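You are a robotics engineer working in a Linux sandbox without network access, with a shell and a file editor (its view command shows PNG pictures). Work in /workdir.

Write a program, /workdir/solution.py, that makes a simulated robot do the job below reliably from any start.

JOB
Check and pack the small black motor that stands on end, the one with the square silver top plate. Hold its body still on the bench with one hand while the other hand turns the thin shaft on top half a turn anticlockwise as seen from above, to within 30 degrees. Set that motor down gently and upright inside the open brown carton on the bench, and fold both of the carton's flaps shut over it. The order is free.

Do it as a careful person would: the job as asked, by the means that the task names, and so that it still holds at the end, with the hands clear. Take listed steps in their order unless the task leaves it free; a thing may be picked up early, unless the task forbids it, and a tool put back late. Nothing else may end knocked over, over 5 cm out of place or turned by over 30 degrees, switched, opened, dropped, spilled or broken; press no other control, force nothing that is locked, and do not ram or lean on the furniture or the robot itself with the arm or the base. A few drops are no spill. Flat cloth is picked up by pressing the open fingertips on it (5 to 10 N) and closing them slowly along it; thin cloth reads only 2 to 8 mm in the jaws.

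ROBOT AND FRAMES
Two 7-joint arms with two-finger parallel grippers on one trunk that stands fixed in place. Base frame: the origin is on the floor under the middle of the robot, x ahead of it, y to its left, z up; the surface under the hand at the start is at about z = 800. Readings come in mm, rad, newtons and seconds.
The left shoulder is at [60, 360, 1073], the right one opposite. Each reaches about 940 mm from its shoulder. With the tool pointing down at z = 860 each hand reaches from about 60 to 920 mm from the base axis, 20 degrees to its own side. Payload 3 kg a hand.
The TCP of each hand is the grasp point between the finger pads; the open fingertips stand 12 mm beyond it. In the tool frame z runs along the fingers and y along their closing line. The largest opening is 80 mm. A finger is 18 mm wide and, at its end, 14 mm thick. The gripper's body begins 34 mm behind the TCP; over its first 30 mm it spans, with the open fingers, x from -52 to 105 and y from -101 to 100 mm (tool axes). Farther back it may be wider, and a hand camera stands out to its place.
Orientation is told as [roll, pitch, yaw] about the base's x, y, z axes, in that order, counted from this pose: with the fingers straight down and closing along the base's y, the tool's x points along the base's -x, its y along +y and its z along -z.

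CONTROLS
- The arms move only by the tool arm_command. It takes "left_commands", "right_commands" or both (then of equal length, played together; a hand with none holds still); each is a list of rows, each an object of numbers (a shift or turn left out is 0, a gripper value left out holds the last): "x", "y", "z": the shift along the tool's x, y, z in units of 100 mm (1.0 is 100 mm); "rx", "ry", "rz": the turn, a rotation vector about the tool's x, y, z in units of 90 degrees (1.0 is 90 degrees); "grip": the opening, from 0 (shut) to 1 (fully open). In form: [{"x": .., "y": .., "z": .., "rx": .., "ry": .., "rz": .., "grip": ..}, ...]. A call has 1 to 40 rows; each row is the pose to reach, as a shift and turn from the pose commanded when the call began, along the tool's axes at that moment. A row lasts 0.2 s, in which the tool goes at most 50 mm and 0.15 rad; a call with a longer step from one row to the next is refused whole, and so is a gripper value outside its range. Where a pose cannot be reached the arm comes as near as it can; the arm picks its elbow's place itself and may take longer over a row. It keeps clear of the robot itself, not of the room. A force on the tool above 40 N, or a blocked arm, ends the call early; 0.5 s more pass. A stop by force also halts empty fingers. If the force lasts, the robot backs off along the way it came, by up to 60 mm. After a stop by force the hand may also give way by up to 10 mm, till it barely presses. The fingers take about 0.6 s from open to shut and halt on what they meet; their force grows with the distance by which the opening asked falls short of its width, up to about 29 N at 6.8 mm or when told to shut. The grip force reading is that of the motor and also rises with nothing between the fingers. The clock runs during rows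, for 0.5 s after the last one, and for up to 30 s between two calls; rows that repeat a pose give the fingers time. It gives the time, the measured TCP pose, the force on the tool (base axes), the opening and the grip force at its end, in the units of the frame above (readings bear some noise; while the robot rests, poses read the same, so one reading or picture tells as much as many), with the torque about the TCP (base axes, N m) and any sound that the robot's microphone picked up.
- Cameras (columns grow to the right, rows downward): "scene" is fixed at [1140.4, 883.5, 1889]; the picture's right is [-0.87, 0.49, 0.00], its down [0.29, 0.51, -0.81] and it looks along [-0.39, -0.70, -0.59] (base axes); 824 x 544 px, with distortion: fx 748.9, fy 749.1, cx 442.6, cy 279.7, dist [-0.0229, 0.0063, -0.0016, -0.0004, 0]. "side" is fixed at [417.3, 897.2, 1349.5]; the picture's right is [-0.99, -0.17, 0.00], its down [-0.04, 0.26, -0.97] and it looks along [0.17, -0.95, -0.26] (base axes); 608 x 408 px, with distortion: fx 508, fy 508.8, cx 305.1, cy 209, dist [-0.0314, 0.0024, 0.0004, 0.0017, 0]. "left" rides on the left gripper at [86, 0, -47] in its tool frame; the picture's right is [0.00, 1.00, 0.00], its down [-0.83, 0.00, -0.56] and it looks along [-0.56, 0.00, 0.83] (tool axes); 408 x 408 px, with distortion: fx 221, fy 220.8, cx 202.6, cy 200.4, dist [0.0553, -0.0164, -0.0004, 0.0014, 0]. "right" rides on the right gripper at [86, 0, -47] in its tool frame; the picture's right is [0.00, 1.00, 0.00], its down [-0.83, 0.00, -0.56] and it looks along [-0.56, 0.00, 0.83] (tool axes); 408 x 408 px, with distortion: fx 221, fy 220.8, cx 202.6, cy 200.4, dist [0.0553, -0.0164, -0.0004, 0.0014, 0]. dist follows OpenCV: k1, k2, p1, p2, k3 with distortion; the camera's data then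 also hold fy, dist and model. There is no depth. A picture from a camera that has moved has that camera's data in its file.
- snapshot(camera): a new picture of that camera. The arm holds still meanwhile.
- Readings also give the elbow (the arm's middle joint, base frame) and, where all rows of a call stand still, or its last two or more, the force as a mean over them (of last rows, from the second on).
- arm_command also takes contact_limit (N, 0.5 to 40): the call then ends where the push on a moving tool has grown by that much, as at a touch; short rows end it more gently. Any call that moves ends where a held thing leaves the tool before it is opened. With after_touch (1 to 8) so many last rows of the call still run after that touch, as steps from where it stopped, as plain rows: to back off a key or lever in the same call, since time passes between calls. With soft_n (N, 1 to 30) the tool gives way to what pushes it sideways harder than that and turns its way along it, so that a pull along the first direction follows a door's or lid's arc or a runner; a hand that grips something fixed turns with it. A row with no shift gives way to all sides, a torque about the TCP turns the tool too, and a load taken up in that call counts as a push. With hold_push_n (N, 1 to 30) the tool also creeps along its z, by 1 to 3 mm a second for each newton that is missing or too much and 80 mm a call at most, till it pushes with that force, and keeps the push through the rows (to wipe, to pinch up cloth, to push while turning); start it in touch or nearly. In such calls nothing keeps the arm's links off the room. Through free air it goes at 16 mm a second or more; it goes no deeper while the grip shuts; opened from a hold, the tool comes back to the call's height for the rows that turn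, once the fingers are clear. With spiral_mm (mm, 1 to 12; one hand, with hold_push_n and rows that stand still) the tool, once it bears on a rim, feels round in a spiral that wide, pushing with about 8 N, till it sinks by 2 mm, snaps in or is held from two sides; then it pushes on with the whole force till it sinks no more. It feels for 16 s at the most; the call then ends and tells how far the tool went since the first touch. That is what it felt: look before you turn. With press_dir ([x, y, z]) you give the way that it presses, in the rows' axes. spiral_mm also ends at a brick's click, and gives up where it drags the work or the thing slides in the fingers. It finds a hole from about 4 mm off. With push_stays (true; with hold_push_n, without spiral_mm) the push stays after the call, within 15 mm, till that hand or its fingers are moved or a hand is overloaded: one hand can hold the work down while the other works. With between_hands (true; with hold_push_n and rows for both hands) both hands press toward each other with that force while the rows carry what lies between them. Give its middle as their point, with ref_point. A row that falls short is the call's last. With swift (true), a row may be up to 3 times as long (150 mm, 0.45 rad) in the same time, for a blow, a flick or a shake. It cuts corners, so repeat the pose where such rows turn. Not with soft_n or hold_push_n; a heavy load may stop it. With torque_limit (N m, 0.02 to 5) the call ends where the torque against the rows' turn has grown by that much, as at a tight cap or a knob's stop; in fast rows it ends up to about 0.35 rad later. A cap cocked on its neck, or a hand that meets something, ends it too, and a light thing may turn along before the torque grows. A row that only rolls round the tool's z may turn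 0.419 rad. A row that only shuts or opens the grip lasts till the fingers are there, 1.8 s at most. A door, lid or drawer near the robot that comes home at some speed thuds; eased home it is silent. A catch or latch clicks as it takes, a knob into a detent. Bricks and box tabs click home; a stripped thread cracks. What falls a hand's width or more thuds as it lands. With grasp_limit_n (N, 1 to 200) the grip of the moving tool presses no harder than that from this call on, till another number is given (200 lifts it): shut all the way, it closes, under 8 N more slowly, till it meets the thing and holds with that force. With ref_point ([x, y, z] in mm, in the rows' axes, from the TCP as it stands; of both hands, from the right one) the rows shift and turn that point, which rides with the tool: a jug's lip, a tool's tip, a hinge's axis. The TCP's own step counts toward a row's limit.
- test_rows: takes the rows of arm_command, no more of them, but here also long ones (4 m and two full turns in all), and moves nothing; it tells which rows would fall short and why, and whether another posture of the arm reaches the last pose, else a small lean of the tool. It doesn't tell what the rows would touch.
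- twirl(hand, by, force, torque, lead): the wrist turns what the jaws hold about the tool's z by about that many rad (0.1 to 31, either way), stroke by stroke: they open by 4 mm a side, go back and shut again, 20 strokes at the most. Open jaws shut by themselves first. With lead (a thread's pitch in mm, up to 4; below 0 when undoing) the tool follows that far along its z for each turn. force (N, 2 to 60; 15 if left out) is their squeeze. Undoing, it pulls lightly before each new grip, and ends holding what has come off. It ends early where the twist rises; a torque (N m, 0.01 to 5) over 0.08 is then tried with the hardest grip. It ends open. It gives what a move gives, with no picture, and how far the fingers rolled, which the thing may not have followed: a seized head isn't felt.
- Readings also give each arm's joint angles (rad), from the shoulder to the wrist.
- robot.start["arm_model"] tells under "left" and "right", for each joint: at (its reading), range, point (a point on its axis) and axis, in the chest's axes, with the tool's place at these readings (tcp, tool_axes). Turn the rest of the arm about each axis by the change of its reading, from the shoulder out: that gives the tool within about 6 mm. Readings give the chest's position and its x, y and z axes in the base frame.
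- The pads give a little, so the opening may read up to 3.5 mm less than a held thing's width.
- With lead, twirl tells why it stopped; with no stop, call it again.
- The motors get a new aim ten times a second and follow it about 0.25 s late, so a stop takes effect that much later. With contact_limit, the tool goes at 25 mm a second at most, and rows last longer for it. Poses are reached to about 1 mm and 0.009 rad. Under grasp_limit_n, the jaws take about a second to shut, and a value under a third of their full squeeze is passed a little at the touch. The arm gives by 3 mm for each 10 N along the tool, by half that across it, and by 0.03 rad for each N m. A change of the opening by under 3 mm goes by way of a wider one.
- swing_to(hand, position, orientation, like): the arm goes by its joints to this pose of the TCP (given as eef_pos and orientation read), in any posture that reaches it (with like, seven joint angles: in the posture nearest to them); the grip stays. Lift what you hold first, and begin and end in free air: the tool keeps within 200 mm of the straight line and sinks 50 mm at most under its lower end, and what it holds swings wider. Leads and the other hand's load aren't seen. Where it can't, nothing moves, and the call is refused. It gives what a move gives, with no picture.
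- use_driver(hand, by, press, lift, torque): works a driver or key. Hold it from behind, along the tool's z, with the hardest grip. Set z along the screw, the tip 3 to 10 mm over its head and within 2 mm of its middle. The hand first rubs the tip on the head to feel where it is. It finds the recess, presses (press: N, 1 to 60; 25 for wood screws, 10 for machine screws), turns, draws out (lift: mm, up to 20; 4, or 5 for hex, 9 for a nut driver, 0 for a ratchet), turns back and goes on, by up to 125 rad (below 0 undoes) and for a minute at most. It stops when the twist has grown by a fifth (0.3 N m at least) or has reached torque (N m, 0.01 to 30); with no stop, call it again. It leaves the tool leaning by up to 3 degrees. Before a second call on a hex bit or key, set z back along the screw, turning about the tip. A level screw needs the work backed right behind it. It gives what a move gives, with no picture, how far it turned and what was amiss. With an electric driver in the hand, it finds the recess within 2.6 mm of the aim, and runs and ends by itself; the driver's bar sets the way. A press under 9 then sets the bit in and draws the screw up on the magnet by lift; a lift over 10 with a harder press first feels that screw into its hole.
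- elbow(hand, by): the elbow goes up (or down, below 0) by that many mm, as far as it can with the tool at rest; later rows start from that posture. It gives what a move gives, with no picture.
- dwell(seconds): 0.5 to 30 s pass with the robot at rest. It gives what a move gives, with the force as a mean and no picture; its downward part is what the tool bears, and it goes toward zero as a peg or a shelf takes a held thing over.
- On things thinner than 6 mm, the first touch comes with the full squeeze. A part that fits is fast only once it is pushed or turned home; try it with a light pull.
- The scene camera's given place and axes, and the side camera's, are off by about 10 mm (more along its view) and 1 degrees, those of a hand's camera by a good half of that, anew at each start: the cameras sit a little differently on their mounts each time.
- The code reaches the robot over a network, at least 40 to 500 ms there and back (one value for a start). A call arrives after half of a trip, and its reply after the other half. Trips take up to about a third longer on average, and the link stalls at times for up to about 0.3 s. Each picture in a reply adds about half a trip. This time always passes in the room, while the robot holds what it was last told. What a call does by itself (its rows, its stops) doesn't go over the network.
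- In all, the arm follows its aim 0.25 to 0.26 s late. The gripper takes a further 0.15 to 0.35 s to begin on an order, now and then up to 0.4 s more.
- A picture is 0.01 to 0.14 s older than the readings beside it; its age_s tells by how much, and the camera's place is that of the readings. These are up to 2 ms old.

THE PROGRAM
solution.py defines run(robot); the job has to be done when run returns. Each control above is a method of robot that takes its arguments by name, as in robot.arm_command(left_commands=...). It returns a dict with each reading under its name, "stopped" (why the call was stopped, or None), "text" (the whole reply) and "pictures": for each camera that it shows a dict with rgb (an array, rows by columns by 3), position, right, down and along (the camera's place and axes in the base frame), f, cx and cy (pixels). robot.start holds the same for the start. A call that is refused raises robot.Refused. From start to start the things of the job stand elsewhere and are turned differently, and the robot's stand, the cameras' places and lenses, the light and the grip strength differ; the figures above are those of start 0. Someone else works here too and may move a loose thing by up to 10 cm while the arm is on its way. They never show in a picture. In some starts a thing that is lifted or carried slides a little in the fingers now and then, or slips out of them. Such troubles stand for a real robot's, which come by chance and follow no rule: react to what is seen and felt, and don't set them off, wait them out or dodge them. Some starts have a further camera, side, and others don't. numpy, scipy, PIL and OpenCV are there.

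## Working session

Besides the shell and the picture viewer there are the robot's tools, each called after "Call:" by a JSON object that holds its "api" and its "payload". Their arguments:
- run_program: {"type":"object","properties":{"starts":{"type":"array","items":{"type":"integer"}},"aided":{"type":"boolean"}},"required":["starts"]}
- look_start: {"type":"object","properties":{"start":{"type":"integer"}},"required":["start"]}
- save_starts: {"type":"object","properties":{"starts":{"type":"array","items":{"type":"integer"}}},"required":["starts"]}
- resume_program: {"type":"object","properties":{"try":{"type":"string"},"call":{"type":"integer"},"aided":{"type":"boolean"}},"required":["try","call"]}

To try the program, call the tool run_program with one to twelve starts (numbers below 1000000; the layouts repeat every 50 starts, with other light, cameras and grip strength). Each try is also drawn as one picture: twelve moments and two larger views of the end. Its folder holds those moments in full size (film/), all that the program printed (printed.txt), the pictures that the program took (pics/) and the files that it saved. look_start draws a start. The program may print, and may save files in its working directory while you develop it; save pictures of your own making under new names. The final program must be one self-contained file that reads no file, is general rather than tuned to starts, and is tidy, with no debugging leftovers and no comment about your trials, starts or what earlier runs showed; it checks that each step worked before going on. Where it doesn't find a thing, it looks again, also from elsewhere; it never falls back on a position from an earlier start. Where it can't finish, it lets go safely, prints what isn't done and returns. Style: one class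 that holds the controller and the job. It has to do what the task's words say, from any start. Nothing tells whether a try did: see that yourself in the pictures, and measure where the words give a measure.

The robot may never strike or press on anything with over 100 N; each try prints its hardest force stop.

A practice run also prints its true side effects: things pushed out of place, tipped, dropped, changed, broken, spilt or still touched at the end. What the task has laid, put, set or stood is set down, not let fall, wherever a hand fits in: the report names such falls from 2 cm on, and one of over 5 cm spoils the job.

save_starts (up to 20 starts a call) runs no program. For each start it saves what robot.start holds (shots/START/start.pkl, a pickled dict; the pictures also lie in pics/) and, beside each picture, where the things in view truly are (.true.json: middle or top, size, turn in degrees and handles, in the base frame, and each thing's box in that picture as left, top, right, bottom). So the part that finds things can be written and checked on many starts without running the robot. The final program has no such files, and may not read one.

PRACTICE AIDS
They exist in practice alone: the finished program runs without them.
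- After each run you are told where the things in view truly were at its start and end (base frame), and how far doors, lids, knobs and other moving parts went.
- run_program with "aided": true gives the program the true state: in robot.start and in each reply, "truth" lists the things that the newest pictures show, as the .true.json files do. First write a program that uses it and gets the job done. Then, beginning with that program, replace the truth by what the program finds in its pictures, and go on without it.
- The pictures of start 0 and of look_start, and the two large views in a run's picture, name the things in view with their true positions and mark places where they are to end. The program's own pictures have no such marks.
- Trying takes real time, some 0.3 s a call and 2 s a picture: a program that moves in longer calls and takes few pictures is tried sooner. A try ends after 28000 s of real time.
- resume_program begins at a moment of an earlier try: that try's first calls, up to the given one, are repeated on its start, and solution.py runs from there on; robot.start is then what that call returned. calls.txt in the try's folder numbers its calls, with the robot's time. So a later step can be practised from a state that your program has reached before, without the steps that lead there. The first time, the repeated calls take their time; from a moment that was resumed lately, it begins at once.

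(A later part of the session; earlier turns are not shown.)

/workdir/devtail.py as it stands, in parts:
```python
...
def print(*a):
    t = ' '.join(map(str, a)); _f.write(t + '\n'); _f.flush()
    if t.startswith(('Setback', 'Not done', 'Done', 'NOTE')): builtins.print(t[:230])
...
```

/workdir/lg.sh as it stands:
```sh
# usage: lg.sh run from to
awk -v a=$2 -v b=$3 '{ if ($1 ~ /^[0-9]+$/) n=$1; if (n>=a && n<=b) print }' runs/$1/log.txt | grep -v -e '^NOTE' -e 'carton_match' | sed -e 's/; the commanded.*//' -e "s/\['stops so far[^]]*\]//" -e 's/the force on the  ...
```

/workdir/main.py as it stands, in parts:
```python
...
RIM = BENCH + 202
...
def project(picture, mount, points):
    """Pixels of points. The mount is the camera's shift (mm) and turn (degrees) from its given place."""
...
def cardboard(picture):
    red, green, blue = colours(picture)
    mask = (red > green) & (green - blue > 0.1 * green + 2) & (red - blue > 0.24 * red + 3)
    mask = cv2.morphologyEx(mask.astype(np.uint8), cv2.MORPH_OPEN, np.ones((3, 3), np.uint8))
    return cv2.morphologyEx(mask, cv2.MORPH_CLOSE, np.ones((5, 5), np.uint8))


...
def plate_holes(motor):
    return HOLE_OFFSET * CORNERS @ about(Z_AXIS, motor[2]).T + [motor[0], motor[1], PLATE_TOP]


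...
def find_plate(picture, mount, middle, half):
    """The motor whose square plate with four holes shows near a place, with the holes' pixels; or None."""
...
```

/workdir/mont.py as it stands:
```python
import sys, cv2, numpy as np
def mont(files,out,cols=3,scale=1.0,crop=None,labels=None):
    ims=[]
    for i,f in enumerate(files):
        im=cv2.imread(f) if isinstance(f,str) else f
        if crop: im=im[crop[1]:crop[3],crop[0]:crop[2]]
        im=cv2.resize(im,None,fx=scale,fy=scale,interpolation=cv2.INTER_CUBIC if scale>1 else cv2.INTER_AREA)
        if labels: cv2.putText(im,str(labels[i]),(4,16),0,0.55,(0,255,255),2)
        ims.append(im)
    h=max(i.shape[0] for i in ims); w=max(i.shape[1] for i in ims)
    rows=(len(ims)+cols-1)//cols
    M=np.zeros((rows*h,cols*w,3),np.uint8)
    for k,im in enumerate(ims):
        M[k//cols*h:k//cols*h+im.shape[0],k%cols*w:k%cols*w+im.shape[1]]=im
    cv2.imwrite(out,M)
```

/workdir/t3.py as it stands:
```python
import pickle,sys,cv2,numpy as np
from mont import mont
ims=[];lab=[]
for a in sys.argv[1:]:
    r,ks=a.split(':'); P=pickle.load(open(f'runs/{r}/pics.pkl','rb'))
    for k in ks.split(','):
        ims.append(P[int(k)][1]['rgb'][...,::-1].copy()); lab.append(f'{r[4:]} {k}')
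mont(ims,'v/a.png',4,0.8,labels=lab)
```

View /workdir/runs/016_start15/film.png

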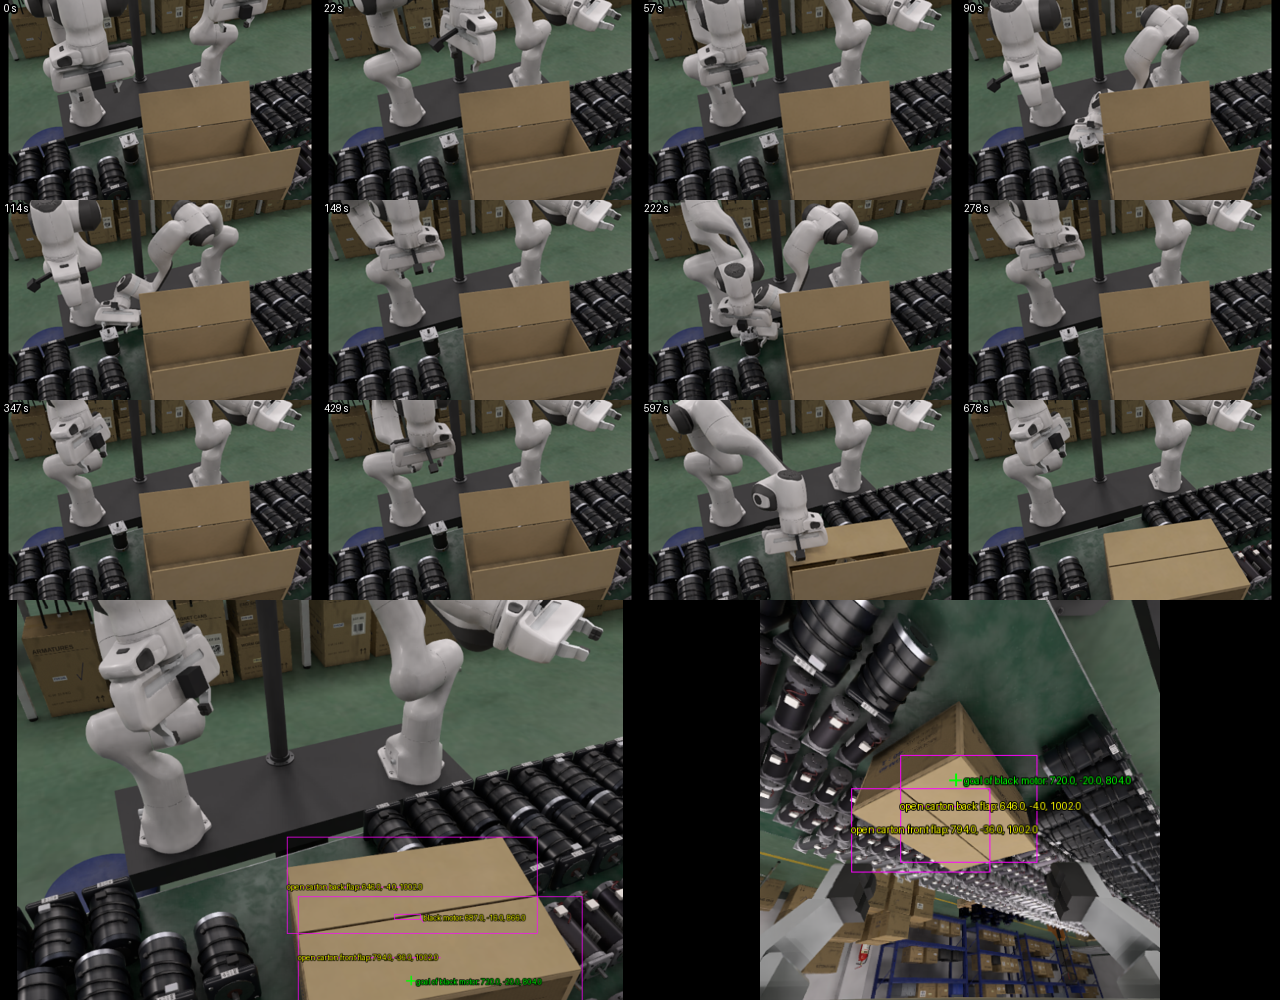

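```bash
cd /workdir && for r in 4 19 16 15 38 33; do echo "== $r"; grep -E 'snap|Setback' runs/016_start$r/log.txt | sed -e 's/, / /g' | awk '/Setback/{print "  SETBACK"; next} {k=$4" "$5" "$6" "$7; if (k!=p) print $1,$3,k; p=k}' | tr '\n' ';'; echo; grep -c -i thud runs/016_start$r/log.txt; done; sh lg.sh 016_start4 135 207 190 | grep -v -e find_plate -e dwell.*zzz | head -90
```

```text
== 4
6 0 [487.0 -221.0 862.0] 134.0;33 7 [503.0 -276.0 862.0] 126.0;  SETBACK;89 17 [503.0 -277.0 862.0] 126.0;122 25 [640.0 -239.0 1091.0] 100.0;126 26 [716.0 26.0 1092.0] 100.0;145 27 [778.0 18.0 866.0] 101.0;
1
== 19
6 0 [505.0 -159.0 862.0] -114.0;  SETBACK;38 7 [465.0 -123.0 862.0] -103.0;89 16 [413.0 -222.0 862.0] -103.0;140 25 [412.0 -223.0 862.0] -103.0;174 33 [604.0 -294.0 1089.0] -48.0;178 34 [677.0 -13.0 1087.0] -48.0;195 35 [728.0 0.0 866.0] -48.0;
2
== 16
6 0 [439.0 -370.0 862.0] 90.0;56 9 [439.0 -369.0 862.0] 90.0;  SETBACK;91 17 [442.0 -286.0 862.0] 97.0;124 25 [594.0 -287.0 1093.0] 126.0;128 26 [679.0 -10.0 1092.0] 126.0;149 27 [740.0 -23.0 866.0] 126.0;
1
== 15
6 0 [466.0 -237.0 862.0] -179.0;53 9 [401.0 -301.0 862.0] -180.0;104 18 [401.0 -301.0 862.0] -179.0;  SETBACK;136 26 [380.0 -259.0 862.0] -178.0;  SETBACK;193 41 [627.0 -356.0 1092.0] 129.0;197 42 [665.0 -24.0 1093.0] 128.0;216 43 [687.0 -16.0 866.0] 128.0;
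1
== 38
6 0 [374.0 -130.0 862.0] 63.0;55 9 [345.0 -136.0 862.0] 63.0;141 26 [545.0 -201.0 1095.0] 112.0;145 27 [596.0 125.0 1092.0] 112.0;166 28 [661.0 115.0 866.0] 112.0;
0
== 33
6 0 [447.0 -397.0 862.0] 35.0;93 17 [723.0 -354.0 1092.0] 105.0;97 18 [720.0 -21.0 1094.0] 105.0;118 19 [795.0 -63.0 866.0] 105.0;
1
135 r 363.5 [778.1 17.6 926.8] [-0.002 -0.388 1.759] F [-0.9 0.2 0.3] T [0.0 -0.01 -0.02] gap 80.0 q [0.36 1.04 0.1 0.86 0.32 1.17 -1.47]  
136 r 365.1 [779.1 18.9 953.0] [0.012 -0.382 1.754] F [0.2 0.7 0.3] T [-0.04 0.0 -0.01] gap 80.0 q [0.36 1.06 0.1 0.77 0.3 1.26 -1.44]  
137 r 368.4 [715.6 26.8 1151.6] [-0.005 -0.386 1.759] F [-1.0 0.6 0.3] T [-0.02 -0.01 0.02] gap 80.0 q [0.37 0.68 0.13 0.93 0.29 1.43 -1.32]  
138 r 372.5 [640.1 -238.9 1153.5] [0.003 -0.382 1.756] F [0.5 -0.2 0.5] T [-0.02 0.01 0.0] gap 80.0 q [0.06 0.11 0.03 1.74 0.39 1.35 -1.76]  
139 r 375.2 [503.4 -276.5 1152.3] [-0.005 -0.385 2.202] F [0.0 -0.4 0.5] T [-0.02 0.02 0.02] gap 80.0 q [0.04 -0.22 0.0 2.09 0.32 1.49 -2.22]  
140 r 376.6 [503.7 -276.8 1152.3] [0.004 -0.379 2.201] F [-0.1 0.7 -0.6] T [0.01 0.03 0.0] gap 80.0 q [0.04 -0.22 0.0 2.09 0.31 1.49 -2.21]  
141 r 378.6 [503.7 -277.1 1222.6] [0.0 -0.389 2.2] F [-0.4 -0.4 0.1] T [0.01 0.01 0.0] gap 80.0 q [0.04 -0.22 -0.01 1.91 0.32 1.66 -2.17]  
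142 r 380.0 [503.8 -277.1 1222.4] [0.0 -0.389 2.2] F [-0.9 -0.7 -1.0] T [-0.01 0.04 0.02] gap 80.0 q [0.04 -0.22 -0.01 1.91 0.32 1.66 -2.17]  
143 swing r 382.3 [400.3 -250.0 1329.8] [0.003 0.593 -3.138] F [-0.7 -0.2 -0.5] T [-0.03 0.01 -0.01] gap 80.0 q [0.27 -0.91 0.09 2.37 -0.13 1.12 -2.78]  
144 dwell [0.01 0.12 0.3] [0.18 -0.11 0.07] [-0.02 0.01 0.0] 
145 snap 27 [778.0 18.0 866.0] 101.0 [820.0 80.0 804.0] 78.0
146 r 387.9 [689.6 -39.5 1369.0] [0.002 0.592 -3.14] F [-0.6 -0.2 0.3] T [-0.02 0.02 -0.02] gap 80.0 q [0.3 0.28 0.31 1.14 -0.42 1.25 -2.53]  
147 dwell [0.2 -0.07 0.12] [0.0 -0.3 0.33] [0.02 0.02 0.02] 
148 snap 28 [778.0 18.0 866.0] 101.0 [820.0 80.0 804.0] 78.0
149 r 393.6 [552.2 -175.7 1324.1] [-0.004 0.139 1.902] F [-0.1 0.0 0.7] T [0.01 0.0 -0.01] gap 80.0 q [0.24 -0.04 0.17 1.46 -0.13 1.72 -1.51]  
150 r 396.7 [432.1 -300.8 1279.7] [0.0 -0.262 0.787] F [0.7 -0.4 0.2] T [0.02 -0.02 0.01] gap 80.0 q [-0.0 -0.68 0.05 2.22 0.21 1.4 -0.77]  
151 dwell [0.14 -0.09 -0.09] [-0.01 -0.01 -0.19] [0.0 -0.04 0.04] 
152 snap 29 [778.0 18.0 866.0] 101.0 [820.0 80.0 804.0] 78.0
    fit_carton [820.4 81.1 -12.2 121.1 80.8]
153 r 400.9 [432.3 -300.6 1279.7] [0.0 -0.26 0.789] F [-0.6 0.1 0.1] T [0.01 0.0 -0.01] gap 80.0 q [-0.0 -0.68 0.05 2.22 0.21 1.41 -0.77]  
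154 swing r 404.8 [399.3 -249.9 1329.8] [0.0 0.595 -3.14] F [0.4 -0.4 0.2] T [-0.01 -0.01 0.0] gap 80.0 q [0.27 -0.92 0.08 2.37 -0.13 1.12 -2.78]  
155 dwell [0.08 -0.09 -0.21] [0.22 0.01 0.07] [0.0 -0.01 0.01] 
156 snap 30 [778.0 18.0 866.0] 101.0 [820.0 80.0 804.0] 78.0
157 r 410.5 [690.5 -41.2 1370.1] [0.002 0.595 3.142] F [0.1 -0.1 0.6] T [0.01 0.02 0.0] gap 80.0 q [0.31 0.28 0.3 1.13 -0.42 1.25 -2.53]  
158 dwell [0.15 0.03 -0.17] [-0.12 0.17 0.08] [0.0 0.01 -0.02] 
159 snap 31 [778.0 18.0 866.0] 101.0 [820.0 80.0 804.0] 78.0
160 r 416.0 [553.5 -176.4 1323.2] [0.002 0.143 1.903] F [1.0 -1.0 -0.2] T [0.0 0.01 0.01] gap 80.0 q [0.24 -0.03 0.17 1.46 -0.14 1.73 -1.51]  
161 r 419.2 [430.7 -300.6 1279.1] [0.002 -0.258 0.787] F [0.2 0.1 -0.3] T [-0.02 0.03 -0.02] gap 80.0 q [-0.0 -0.68 0.05 2.22 0.21 1.41 -0.76]  
162 dwell [-0.01 -0.11 -0.14] [-0.05 0.1 0.07] [0.0 0.01 0.0] 
163 snap 32 [778.0 18.0 866.0] 101.0 [820.0 80.0 804.0] 78.0
    fit_carton [822.6 79.8 -12.0 122.9 79.9]
    plan right 0.7 s [(1 6) (3 25) (42 35) (16 38) (8 42)] [[472.0 -25.0 1222.0 168.0 55.0] [472.0 -25.0 1136.0 168.0 55.0] [528.0 -37.0 1095.0 168.0 55.0] [553.0 -42.0 1111.0 168.0 55.0] [5
164 r 426.3 [453.0 -155.2 1250.5] [-0.004 0.379 1.909] F [-0.1 0.5 -0.2] T [-0.02 -0.01 -0.03] gap 80.0 q [0.26 -0.33 0.32 1.96 -0.27 1.58 -1.34]  
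165 r 429.4 [471.9 -24.8 1221.3] [0.006 0.951 2.939] F [-0.3 -0.6 0.2] T [-0.01 0.02 -0.01] gap 80.0 q [0.38 -0.37 0.44 2.27 -0.88 0.86 -1.63]  
166 swing r 430.9 [472.7 -25.2 1221.9] [0.005 0.949 2.937] F [-0.4 -0.3 -0.7] T [0.0 0.0 -0.01] gap 80.0 q [0.17 -0.42 0.6 2.28 -0.79 0.8 -1.69]  
167 dwell [-0.16 -0.02 0.29] [0.08 0.03 0.1] [-0.01 -0.04 -0.01] 
168 snap 33 [778.0 18.0 866.0] 101.0 [820.0 80.0 804.0] 78.0
169 r 435.5 [472.5 -24.4 1221.9] [0.005 0.95 2.937] F [-0.3 0.4 0.2] T [0.04 -0.01 0.01] gap 0.0 q [0.17 -0.42 0.6 2.28 -0.79 0.8 -1.69]  
170 r 443.3 [528.3 -36.7 1095.5] [-0.011 0.951 2.927] F [0.1 0.1 0.5] T [-0.01 -0.02 0.02] gap 0.0 q [-0.04 -0.16 0.74 2.32 -1.2 0.66 -1.3] 6 
171 r 456.4 [756.5 -86.0 1029.7] [0.007 0.319 2.93] F [-0.5 0.3 0.3] T [0.04 0.03 -0.01] gap 0.0 q [-0.14 0.65 0.72 1.47 -0.74 1.0 -2.14] 8 
172 r 460.4 [757.8 -86.7 1018.8] [-0.002 0.284 2.928] F [-0.3 0.6 0.0] T [0.01 -0.04 0.01] gap 0.0 q [-0.14 0.68 0.72 1.45 -0.72 1.01 -2.16] 4 ['heard: thud' "stopped in row 15 (right hand):
173 r 462.1 [757.7 -85.8 1078.7] [-0.002 0.284 2.928] F [-0.3 0.0 0.7] T [-0.01 -0.01 0.01] gap 0.0 q [-0.13 0.64 0.75 1.37 -0.67 1.12 -2.21]  
174 r 466.7 [472.7 -26.1 1223.2] [0.004 0.951 2.941] F [-0.1 -0.2 0.7] T [0.02 0.02 0.01] gap 0.0 q [-0.11 -0.54 0.82 2.3 -0.56 0.69 -1.84]  
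175 r 468.8 [473.0 -26.1 1223.0] [0.003 0.949 2.941] F [0.3 0.1 0.9] T [0.03 0.01 -0.02] gap 80.1 q [-0.11 -0.54 0.82 2.3 -0.56 0.69 -1.84]  
176 swing r 471.2 [399.8 -249.9 1330.2] [-0.002 0.595 3.138] F [-0.7 -0.8 0.0] T [-0.01 0.02 0.0] gap 80.1 q [0.27 -0.92 0.08 2.37 -0.13 1.12 -2.78]  
177 dwell [0.06 -0.27 -0.05] [0.12 -0.07 -0.03] [0.02 0.01 0.04] 
178 snap 34 [778.0 18.0 866.0] 101.0 [820.0 80.0 804.0] 78.0
179 r 476.6 [690.4 -39.7 1370.0] [0.0 0.591 -3.14] F [0.1 0.2 0.2] T [-0.01 -0.01 0.03] gap 80.1 q [0.31 0.28 0.3 1.13 -0.42 1.25 -2.53]  
180 dwell [0.2 0.05 -0.02] [-0.01 -0.17 0.07] [0.0 -0.02 0.0] 
181 snap 35 [778.0 18.0 866.0] 101.0 [820.0 80.0 804.0] 78.0
182 r 482.1 [553.5 -175.5 1321.4] [0.003 0.147 1.906] F [0.7 0.7 -0.1] T [0.01 -0.01 0.0] gap 80.1 q [0.25 -0.03 0.17 1.46 -0.14 1.73 -1.51]  
183 r 485.3 [430.3 -300.7 1280.8] [-0.005 -0.267 0.787] F [0.2 -0.1 0.0] T [0.0 -0.02 0.02] gap 80.1 q [-0.0 -0.69 0.05 2.23 0.21 1.4 -0.76]  
184 dwell [0.1 0.04 0.0] [-0.02 -0.05 -0.09] [0.0 0.01 0.0] 
185 snap 36 [778.0 18.0 866.0] 101.0 [820.0 80.0 804.0] 78.0
    fit_carton [820.8 79.5 -11.9 -0.5 80.5]
    plan right 0.6 s [(1 6) (0 20) (3 25) (2 28) (16 31)] [[877.0 -111.0 1222.0 168.0 58.0] [877.0 -111.0 1182.0 168.0 58.0] [935.0 -123.0 1145.0 168.0 58.0] [924.0 -121.0 1143.0 168.0 58.0]
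186 r 492.0 [663.8 -200.5 1248.7] [0.005 0.4 1.92] F [0.7 0.0 -0.7] T [-0.05 -0.01 -0.02] gap 80.1 q [0.21 0.23 0.22 1.35 -0.45 1.6 -1.5]  
187 r 495.2 [877.2 -111.1 1223.2] [0.0 1.009 2.931] F [0.1 0.2 -0.3] T [0.02 -0.05 -0.02] gap 80.1 q [0.21 0.64 0.21 1.11 -0.99 0.69 -2.05]  
188 swing r 498.0 [877.7 -111.8 1222.1] [-0.005 1.012 2.932] F [0.6 -0.1 0.1] T [0.0 0.0 0.03] gap 80.1 q [0.83 0.74 -0.77 1.18 -0.11 0.49 -2.42]  
189 dwell [0.02 -0.02 -0.05] [-0.17 -0.46 -0.15] [-0.01 0.0 0.02] 
190 snap 37 [778.0 18.0 866.0] 101.0 [820.0 80.0 900.0] 78.0
191 r 502.4 [877.7 -111.6 1222.0] [-0.003 1.012 2.934] F [-0.2 0.5 -0.3] T [0.0 0.02 -0.02] gap 0.2 q [0.83 0.74 -0.77 1.18 -0.11 0.49 -2.42]  
192 r 508.1 [934.7 -123.1 1144.5] [-0.003 1.012 2.932] F [-1.0 -0.1 -0.2] T [0.02 -0.01 -0.02] gap 0.2 q [0.62 0.99 -0.65 0.88 -0.06 0.5 -2.41] 6 
193 r 516.4 [813.8 -97.6 1030.0] [0.004 0.321 2.936] F [0.3 0.7 0.3] T [-0.03 -0.02 -0.02] gap 0.2 q [0.64 0.75 -0.41 1.2 0.12 0.96 -2.62] 8 
194 r 520.3 [813.4 -98.2 1018.8] [0.003 0.286 2.936] F [-1.3 -0.5 -0.1] T [0.01 0.01 -0.02] gap 0.2 q [0.62 0.77 -0.39 1.18 0.13 0.99 -2.63] 4 ["stopped in row 15 (right hand): TOUCH
195 r 522.1 [813.3 -97.5 1080.0] [-0.005 0.286 2.934] F [0.3 -0.1 0.3] T [-0.02 0.03 -0.04] gap 0.2 q [0.59 0.74 -0.38 1.07 0.12 1.12 -2.63]  
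196 r 524.9 [877.2 -112.3 1220.5] [0.009 1.009 2.942] F [-0.3 -0.2 0.0] T [0.0 0.02 -0.02] gap 0.2 q [0.78 0.71 -0.69 1.18 -0.21 0.5 -2.37]  
197 r 527.0 [877.1 -112.5 1220.4] [0.009 1.009 2.941] F [-0.6 0.0 1.0] T [0.0 0.01 -0.02] gap 79.9 q [0.78 0.71 -0.69 1.18 -0.21 0.5 -2.37]  
198 swing r 530.8 [399.6 -250.3 1330.2] [0.004 0.597 -3.14] F [-0.1 0.2 0.3] T [0.0 0.04 0.0] gap 79.9 q [0.26 -0.92 0.09 2.37 -0.13 1.12 -2.78]  
199 dwell [-0.49 -0.02 -0.16] [0.21 0.08 -0.16] [0.01 -0.02 0.01] 
200 snap 38 [778.0 18.0 866.0] 101.0 [820.0 80.0 804.0] 78.0
201 r 536.3 [690.3 -40.0 1370.1] [-0.005 0.591 3.136] F [0.3 0.0 0.5] T [0.02 0.02 -0.02] gap 79.9 q [0.3 0.28 0.31 1.13 -0.41 1.25 -2.52]  
202 dwell [-0.02 -0.05 0.1] [-0.12 -0.03 0.21] [0.0 -0.03 0.0] 
203 snap 39 [778.0 18.0 866.0] 101.0 [820.0 80.0 804.0] 78.0
204 r 541.8 [553.6 -176.0 1322.6] [0.0 0.143 1.908] F [-0.1 -0.4 0.3] T [0.03 -0.02 -0.01] gap 79.9 q [0.24 -0.04 0.17 1.46 -0.14 1.72 -1.52]  
205 r 545.0 [430.8 -300.4 1281.0] [-0.003 -0.263 0.787] F [0.6 0.4 0.3] T [0.01 -0.01 0.03] gap 79.9 q [0.0 -0.68 0.05 2.22 0.21 1.4 -0.76]  
206 dwell [-0.36 -0.21 0.01] [-0.07 0.16 -0.19] [0.02 0.0 0.01] 
207 snap 40 [778.0 18.0 866.0] 101.0 [820.0 80.0 804.0] 78.0
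    fit_carton [820.9 80.2 -11.8 -1.7 -6.6]
Done: the shaft is turned the motor stands in the carton and the flaps are shut.
```

```bash
cd /workdir && grep -i thud runs/016_*/log.txt | sed -e 's/, / /g' | cut -c1-110; for r in runs/016_*; do echo $r $(grep fit_carton $r/log.txt | tail -2 | sed 's/fit_carton//') $(grep calibrate $r/log.txt | sed 's/.*float64//' ) minmatch $(grep carton_match $r/log.txt | awk '{print $2}' | sort -n | head -2); done; sh lg.sh 016_start19 140 192 170 | grep -v -e find_plate -e 'plan ' | sed -n '22,80p'
```

```text
runs/016_start15/log.txt:265 arm_c r 652.9 [714.0 -196.7 1018.9] [-0.004 0.281 2.933] F [0.2 -0.3 -0.7] T [0.0
runs/016_start16/log.txt:176 arm_c r 391.2 [703.7 -133.1 1018.8] [0.003 0.29 2.93] F [0.4 0.2 -0.5] T [-0.01 -
runs/016_start19/log.txt:222 arm_c r 518.8 [705.9 -136.0 1018.9] [-0.005 0.284 2.927] F [-0.2 -0.8 0.4] T [0.0
runs/016_start19/log.txt:244 arm_c r 571.7 [763.4 -147.2 1018.7] [0.005 0.29 2.937] F [0.1 -0.5 0.0] T [0.0 0.
runs/016_start33/log.txt:145 arm_c r 389.0 [761.9 -184.3 1018.9] [0.002 0.29 2.934] F [-0.6 -0.5 0.8] T [-0.01
runs/016_start4/log.txt:172 arm_c r 460.4 [757.8 -86.7 1018.8] [-0.002 0.284 2.928] F [-0.3 0.6 0.0] T [0.01 -
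runs/016_start15 [720.8, -19.2, -11.7, -17.8, 80.8] [721.3, -18.6, -11.8, 0.9, -10.7] (0.2)) (0.23)) (0.19)) (1.12)) (0.62)) minmatch 0.91 0.932
runs/016_start16 [770.4, 31.5, -12.0, -24.0, 81.3] [770.9, 30.9, -12.0, -17.7, 0.1] (0.15)) (0.26)) (0.21)) minmatch 0.924 0.933
runs/016_start19 [770.9, 29.8, -11.9, -18.2, 80.7] [771.1, 30.2, -11.8, -23.8, -14.9] (0.15)) (0.14)) (0.22)) (0.16)) minmatch 0.93 0.932
runs/016_start33 [825.8, -18.0, -12.2, -2.6, 77.6] [821.2, -16.3, -12.1, -33.5, -13.1] (0.24)) (0.18)) minmatch 0.698 0.788
runs/016_start38 [672.1, 129.9, -12.3, -1.5, 78.8] [672.2, 129.2, -12.1, 0.6, 0.6] (0.26)) (0.17)) (0.15)) minmatch 0.932 0.943
runs/016_start4 [820.8, 79.5, -11.9, -0.5, 80.5] [820.9, 80.2, -11.8, -1.7, -6.6] (0.16)) (0.17)) (0.13)) minmatch 0.905 0.933
    calibrate (6 [7.25 -2.03 -9.24 0.1 0.1 -0.23] [412.7 -223.7 76.8] np.float64(0.16))
    fit_carton [772.2 30.6 -12.0 121.2 80.4]
    bench_edge (np.float64(352.0) np.float64(0.0))
160 swing r 365.9 [412.7 -223.5 1221.8] [0.001 -0.333 1.338] F [-0.9 -0.3 0.8] T [0.01 0.0 0.01] gap 79.8 q [-0.12 -0.7 0.24 2.35 0.48 1.39 -1.33]  
161 r 367.0 [412.8 -223.6 1221.8] [0.001 -0.333 1.337] F [-0.9 -0.2 -0.5] T [0.02 0.0 -0.04] gap 79.8 q [-0.12 -0.7 0.24 2.35 0.48 1.39 -1.33]  
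162 r 372.1 [412.6 -224.1 1117.5] [0.001 -0.333 1.337] F [-0.9 0.3 -0.8] T [0.03 0.02 0.04] gap 79.8 q [-0.1 -0.69 0.29 2.6 0.55 1.14 -1.41] 6 
163 r 377.2 [413.9 -223.3 1012.5] [0.001 -0.333 1.337] F [0.3 -0.3 1.0] T [0.0 -0.03 -0.03] gap 79.8 q [-0.06 -0.54 0.35 2.77 0.66 0.83 -1.52] 6 
164 dwell [-0.22 0.03 -0.08] [0.18 0.03 -0.35] [0.03 0.0 -0.01] 
165 snap 32 [412.0 -223.0 862.0] -103.0 [770.0 30.0 804.0] 78.0
    plate_in_place (np.True_ [0.4 0.5 0.5 0.5])
166 r 383.5 [411.6 -223.5 920.6] [0.002 -0.333 1.346] F [-0.8 0.0 -0.5] T [-0.01 -0.01 0.01] gap 79.8 q [0.01 -0.28 0.36 2.84 0.82 0.52 -1.69] 4 
167 r 384.6 [412.8 -223.3 922.0] [-0.007 -0.33 1.344] F [-0.4 0.8 -0.2] T [0.04 0.04 -0.02] gap 79.8 q [0.01 -0.29 0.36 2.84 0.82 0.52 -1.68] 4 
168 r 386.1 [412.2 -223.3 921.8] [-0.009 -0.33 1.344] F [0.4 0.2 -0.4] T [-0.01 0.0 -0.01] gap 65.8 q [0.01 -0.29 0.36 2.84 0.82 0.51 -1.68]  
169 r 388.2 [412.6 -225.0 934.6] [0.001 -0.328 1.34] F [-0.3 1.1 -12.5] T [-0.01 0.0 -0.01] gap 65.8 q [-0.0 -0.33 0.36 2.84 0.78 0.57 -1.65]  
170 dwell [-0.07 0.18 -0.01] [0.08 -0.39 -11.49] [-0.04 -0.01 0.02] 
171 r 392.5 [413.9 -223.4 1148.6] [0.003 -0.337 1.339] F [-0.8 0.4 -11.1] T [-0.04 -0.03 -0.04] gap 65.8 q [-0.11 -0.7 0.28 2.53 0.53 1.22 -1.39]  
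172 r 395.7 [604.3 -294.3 1153.9] [0.003 -0.33 2.3] F [-1.0 0.1 -11.8] T [0.01 -0.04 0.0] gap 65.8 q [-0.08 0.09 0.11 1.72 0.24 1.55 -2.3]  
173 dwell [0.36 -0.13 -0.07] [0.48 0.05 -11.69] [0.01 0.03 0.01] 
174 snap 33 [604.0 -294.0 1089.0] -48.0 [770.0 30.0 804.0] 78.0
175 r 404.0 [640.9 -154.3 1153.0] [-0.002 -0.335 2.304] F [1.0 0.1 -12.0] T [-0.03 -0.03 -0.02] gap 65.8 q [0.07 0.28 0.21 1.49 0.24 1.53 -2.06] 6 
176 r 410.8 [678.2 -13.9 1152.7] [0.003 -0.332 2.309] F [-0.1 -0.6 -11.7] T [0.01 -0.03 -0.02] gap 65.8 q [0.26 0.65 0.27 0.94 0.16 1.65 -1.82] 6 
177 dwell [0.3 0.06 0.08] [0.28 0.06 -11.48] [0.03 0.02 0.02] 
178 snap 34 [677.0 -13.0 1087.0] -48.0 [770.0 30.0 900.0] 78.0
179 r 417.4 [702.0 -7.4 1050.3] [0.003 -0.332 2.309] F [-0.3 0.3 -11.2] T [0.01 -0.03 0.01] gap 65.8 q [0.26 0.74 0.26 1.06 0.14 1.46 -1.87] 6 
180 r 422.3 [727.8 -1.3 956.0] [-0.002 -0.326 2.302] F [0.2 -0.1 -12.1] T [0.03 0.02 0.0] gap 65.8 q [0.27 0.91 0.26 1.01 0.12 1.34 -1.89] 6 
181 r 426.1 [727.6 -1.4 932.2] [0.0 -0.323 2.302] F [0.6 -1.1 -8.8] T [-0.02 -0.03 0.0] gap 65.8 q [0.27 0.93 0.26 1.03 0.11 1.3 -1.9] 5 ["stopped in row 15 (right hand):
182 dwell [0.21 0.07 -0.34] [-0.06 -0.36 -9.49] [-0.13 0.0 0.01] 
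183 r 428.6 [728.5 -1.4 932.3] [0.002 -0.33 2.3] F [-1.0 1.2 -2.4] T [-0.04 -0.11 0.0] gap 65.8 q [0.27 0.94 0.26 1.01 0.11 1.31 -1.9]  
184 dwell [-0.01 0.2 -0.13] [-0.9 1.31 -0.37] [-0.05 -0.12 -0.01] 
185 r 432.6 [728.5 -1.4 932.3] [0.0 -0.328 2.302] F [0.4 -0.3 0.1] T [-0.04 0.02 -0.01] gap 80.0 q [0.27 0.94 0.26 1.01 0.11 1.31 -1.9]  
186 r 433.9 [728.0 -1.6 953.4] [0.0 -0.328 2.302] F [-0.4 -0.6 0.1] T [0.0 0.05 0.01] gap 80.0 q [0.27 0.92 0.26 1.0 0.11 1.34 -1.89]  
187 r 437.0 [678.7 -15.6 1151.2] [0.001 -0.34 2.306] F [0.0 0.2 -0.4] T [0.05 -0.01 -0.02] gap 80.0 q [0.24 0.65 0.31 0.95 0.14 1.65 -1.81]  
188 r 440.9 [603.5 -291.9 1151.5] [-0.002 -0.328 2.309] F [-0.9 0.8 0.6] T [0.0 0.03 -0.01] gap 80.0 q [-0.14 0.09 0.18 1.73 0.24 1.54 -2.3]  
189 r 444.0 [412.8 -223.9 1152.7] [0.005 -0.331 1.332] F [0.6 -0.6 0.0] T [0.0 0.01 0.02] gap 80.0 q [-0.12 -0.7 0.29 2.52 0.53 1.23 -1.38]  
190 r 445.1 [412.9 -223.8 1152.6] [-0.003 -0.333 1.346] F [0.2 0.9 0.3] T [0.0 0.04 -0.01] gap 80.0 q [-0.12 -0.7 0.29 2.52 0.53 1.23 -1.4]  
191 r 446.8 [412.3 -223.0 1222.2] [0.003 -0.332 1.342] F [0.5 0.2 0.2] T [-0.03 -0.01 -0.01] gap 80.0 q [-0.12 -0.7 0.24 2.35 0.48 1.39 -1.33]  
192 r 447.9 [412.4 -223.0 1222.2] [0.003 -0.332 1.342] F [0.1 -0.6 -0.2] T [-0.01 0.0 0.0] gap 80.0 q [-0.12 -0.7 0.24 2.35 0.48 1.39 -1.33]  
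```

```bash
cd /workdir && cat > t5.py <<'EOF'
import pickle,sys,numpy as np
from main import *
P=pickle.load(open('runs/016_start15/pics.pkl','rb'))
mount=np.array([-0.99,5.13,-3.62,0.37,0.3,0.13]); motor=np.array([380.8,-259.2,2.6])
for k in range(26,33):
    f=find_plate(P[k][1],mount,motor,40)
    if f:
        e=project(P[k][1],mount,plate_holes(motor)); print(k,min((e-np.roll(f[1],i,0) for i in range(4)),key=np.linalg.norm).round(2).tolist())
EOF
python3 t5.py; python3 t3.py 016_start15:26,27,28,29
```

```text
26 [[-0.01, -0.05], [0.04, -0.09], [0.1, 0.0], [0.06, -0.07]]
28 [[-0.03, 0.25], [-0.11, 0.55], [0.1, -1.2], [0.05, 0.51]]
29 [[0.08, -0.08], [0.02, -0.21], [0.09, -0.06], [0.08, 0.06]]
30 [[0.13, 0.03], [0.03, -0.08], [0.06, 0.06], [0.1, 0.05]]
31 [[-0.18, -0.05], [-0.14, -0.06], [-0.07, 0.01], [0.07, 0.01]]
32 [[-0.08, -0.04], [-0.07, 0.0], [-0.02, -0.1], [-0.04, -0.0]]
```

View /workdir/v/a.png

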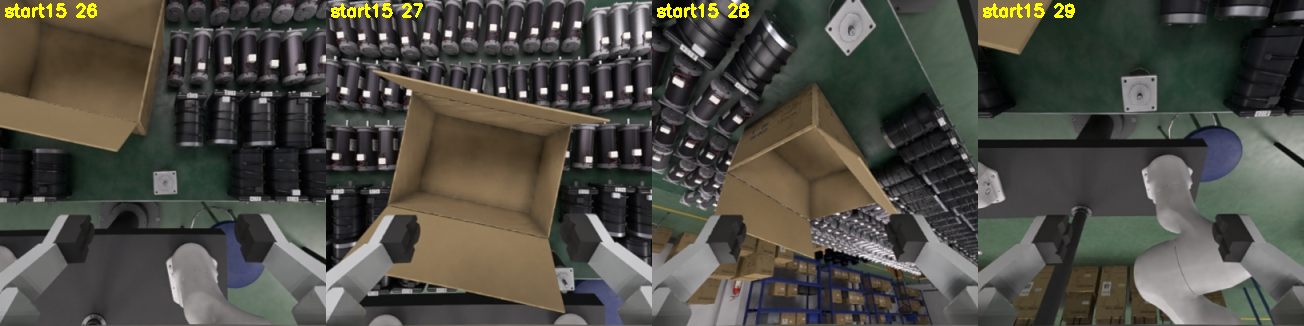

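```bash
cd /workdir && grep -E 'carton_match|fit_carton|snap' runs/016_start33/log.txt | awk '/snap/{printf "s%s ",$3; next} /match/{printf "%s ",$2; next} {print ""; print}' ; cat > t6.py <<'EOF'
import pickle,sys,numpy as np,cv2
from main import *
from mont import mont
ims=[];lab=[]
for a in sys.argv[1:]:
    r,ks=a.split(':'); P=pickle.load(open(f'runs/{r}/pics.pkl','rb'))
    for k in ks.split(','):
        p=P[int(k)][1]; im=p['rgb'][...,::-1].copy(); m=cardboard(p)
        c,_=cv2.findContours(m,cv2.RETR_LIST,cv2.CHAIN_APPROX_NONE); cv2.drawContours(im,c,-1,(0,255,255),1)
        ims.append(im); lab.append(f'{r[4:]} {k}')
mont(ims,'v/a.png',4,0.8,labels=lab)
EOF
python3 t6.py 016_start33:0,1,2,17,18,25,26,27,28,30,31,32
```

```text
s0 s1 s2 s3 s4 s5 s6 
    fit_carton [825.5, -18.4, -11.6, 124.1, 77.5]
0.97 0.991 0.956 1.0 1.0 0.995 1.0 s7 s8 s9 s10 s11 
    fit_carton [825.6, -19.2, -11.7, 124.0, 77.7]
0.966 0.996 0.958 s12 s13 s14 s15 
    fit_carton [826.0, -18.5, -11.8, 123.4, 77.6]
0.968 0.991 0.959 1.0 1.0 0.997 1.0 s16 s17 0.788 s18 0.996 s19 s20 s21 
    fit_carton [824.7, -20.1, -11.8, 124.0, 78.0]
0.961 0.998 0.956 s22 s23 s24 
    fit_carton [825.8, -19.4, -11.9, 124.8, 77.4]
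0.961 0.995 0.961 s25 0.985 s26 s27 s28 
    fit_carton [825.8, -18.0, -12.2, -2.6, 77.6]
0.965 0.967 0.949 s29 0.698 s30 s31 s32 
    fit_carton [821.2, -16.3, -12.1, -33.5, -13.1]
0.972 0.826 0.87 
```

View /workdir/v/a.png

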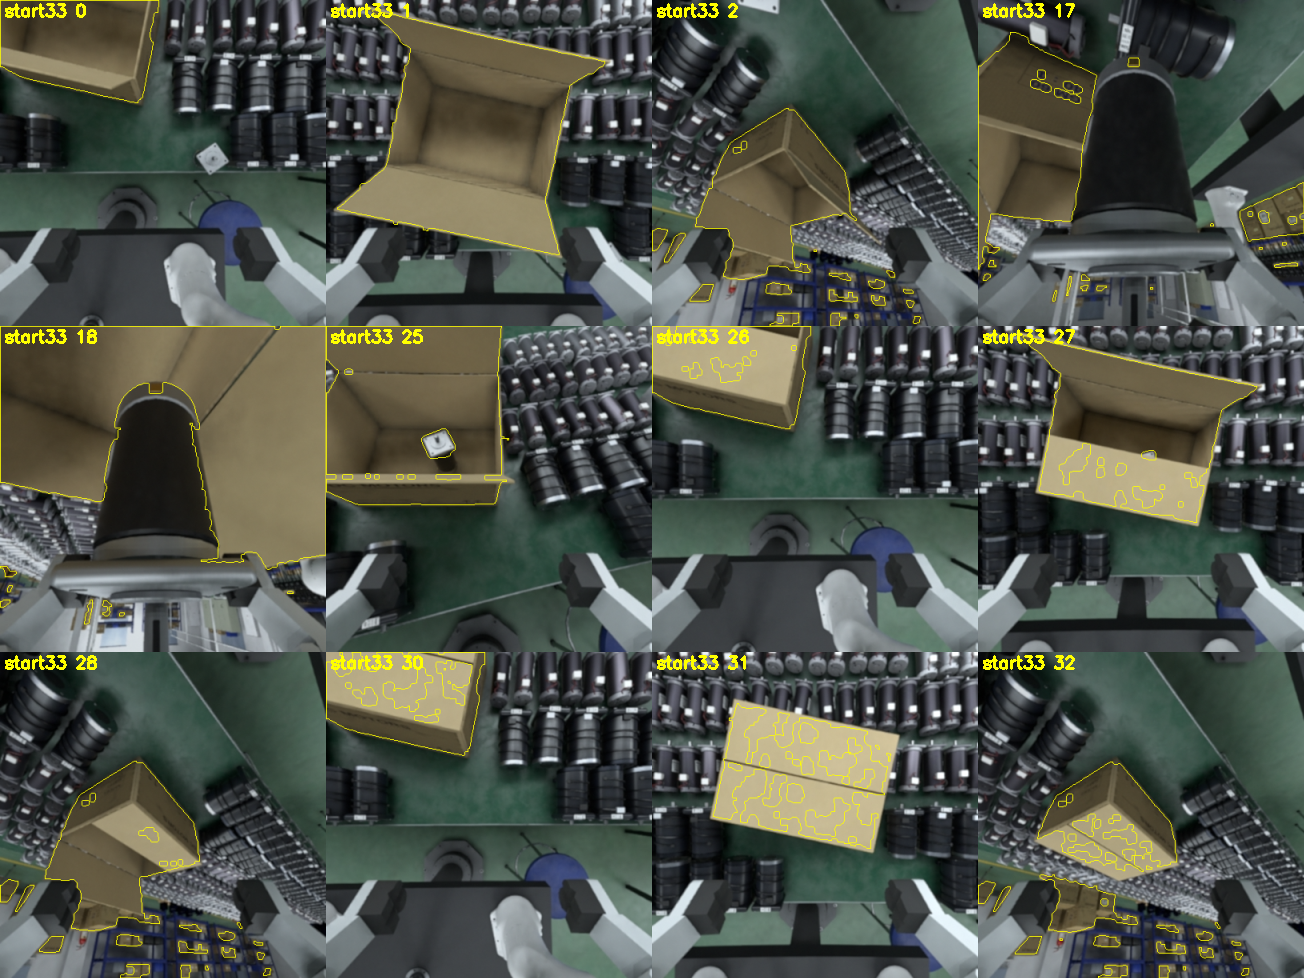

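```bash
cd /workdir && ls shots | tr '\n' ' '; cat > t7.py <<'EOF'
import pickle,sys,numpy as np,cv2,glob,os
from main import *
def white(p):
    rgb=p['rgb'].astype(float); return np.median(rgb[-18:,120:290].reshape(-1,3),0)
for r in sorted(glob.glob('runs/01[36]_*')):
    P=pickle.load(open(f'{r}/pics.pkl','rb')); p=P[-2][1]; c=P[-2][2]['open carton']; c=c.get('top') or c['centre']
    w=white(p); px=project(p,np.zeros(6),np.array([c[0]-70,c[1],RIM])).round().astype(int)
    col=np.median(p['rgb'][px[1]-8:px[1]+8,px[0]-25:px[0]+25].reshape(-1,3),0); n=col/w*w[1]
    f=lambda c:np.round([(c[0]-c[1])/c[0],(c[1]-c[2])/c[1],(c[0]-c[2])/c[0]],2)
    print(r,w,(w/w[1]).round(2),col,f(col),f(n))
W=[]
for s in sorted(glob.glob('shots/*/start.pkl')):
    d=pickle.load(open(s,'rb'))
    for h in ('left','right'):
        w=white(d['pictures'][h]); W.append([w[1],w[0]/w[1],w[2]/w[1],w[2]/w[0]])
W=np.array(W); print(len(W)); print(np.percentile(W,[0,5,50,95,100],axis=0).round(2))
EOF
python3 t7.py
```

```text
0 1 10 11 12 13 14 15 16 17 18 19 2 20 21 22 23 24 25 26 27 28 29 3 30 31 32 33 34 35 36 37 38 39 4 5 6 7 8 9 runs/013_start16 [163. 158. 154.] [1.03 1.   0.97] [158. 136.  98.] [0.14 0.28 0.38] [0.11 0.26 0.34]
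runs/013_start19 [62. 61. 62.] [1.02 1.   1.02] [190. 167. 128.] [0.12 0.23 0.33] [0.11 0.25 0.33]
runs/013_start3 [68. 69. 72.] [0.99 1.   1.04] [169. 151. 117.] [0.11 0.23 0.31] [0.12 0.26 0.35]
runs/013_start33 [62. 66. 69.] [0.94 1.   1.05] [116. 104.  78.] [0.1  0.25 0.33] [0.16 0.28 0.4 ]
runs/013_start38 [130. 113.  82.] [1.15 1.   0.73] [204. 204. 200.] [0.   0.02 0.02] [-0.15 -0.35 -0.55]
runs/013_start4 [54. 54. 55.] [1.   1.   1.02] [170. 153. 115.] [0.1  0.25 0.32] [0.1  0.26 0.34]
runs/016_start15 [71. 68. 69.] [1.04 1.   1.01] [179. 155. 118.] [0.13 0.24 0.34] [0.1  0.25 0.32]
runs/016_start16 [177. 172. 167.] [1.03 1.   0.97] [171. 147. 107.] [0.14 0.27 0.37] [0.12 0.25 0.34]
runs/016_start19 [58. 57. 58.] [1.02 1.   1.02] [181. 159. 122.] [0.12 0.23 0.33] [0.11 0.25 0.33]
runs/016_start33 [66. 69. 73.] [0.96 1.   1.06] [198. 185. 146.] [0.07 0.21 0.26] [0.11 0.25 0.33]
runs/016_start38 [75. 74. 73.] [1.01 1.   0.99] [179. 159. 116.] [0.11 0.27 0.35] [0.1  0.26 0.33]
runs/016_start4 [50. 51. 52.] [0.98 1.   1.02] [162. 145. 109.] [0.1  0.25 0.33] [0.12 0.26 0.35]
80
[[ 66.     0.98   0.67   0.55]
 [ 72.9    1.01   0.69   0.58]
 [ 89.     1.14   0.75   0.66]
 [140.1    1.21   0.94   0.94]
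 [173.     1.25   0.99   1.02]]
```

```bash
cd /workdir && cat > t7.py <<'EOF'
import pickle,sys,numpy as np,cv2,glob,os
from main import *
from mont import mont
def fing(p):
    rows, columns = np.indices(p["rgb"].shape[:2])
    x, y = (columns - p["cx"]) / p["f"], (rows - p["cy"]) / p["f"]
    return (abs(abs(x)-0.68)<0.06)&(abs(y-0.58)<0.06)
def white(p):
    return p['rgb'][fing(p)].astype(float).mean(0)
W=[];ims=[];F=[]
for s in sorted(glob.glob('shots/*/start.pkl')):
    d=pickle.load(open(s,'rb'))
    for h in ('left','right'):
        p=d['pictures'][h]; w=white(p); W.append([w[1],w[0]/w[1],w[2]/w[1],w[2]/w[0]]); F.append(p['f'])
        im=p['rgb'][...,::-1].copy(); im[fing(p)]=(0,0,255); ims.append(im)
W=np.array(W); print(len(W)); print(np.percentile(W,[0,5,50,95,100],axis=0).round(2)); print(np.percentile(F,[0,50,100]))
o=np.argsort(F); o2=np.argsort(W[:,3])
mont([ims[i] for i in [*o[:2],*o[-2:],*o2[:2],*o2[-2:]]],'v/a.png',4,0.7)
EOF
python3 t7.py
```

```text
80
[[ 38.81   0.9    0.82   0.73]
 [ 62.2    0.93   0.92   0.9 ]
 [131.5    0.98   0.99   1.01]
 [167.02   1.04   1.06   1.12]
 [202.13   1.11   1.14   1.22]]
[221. 221. 221.]
```

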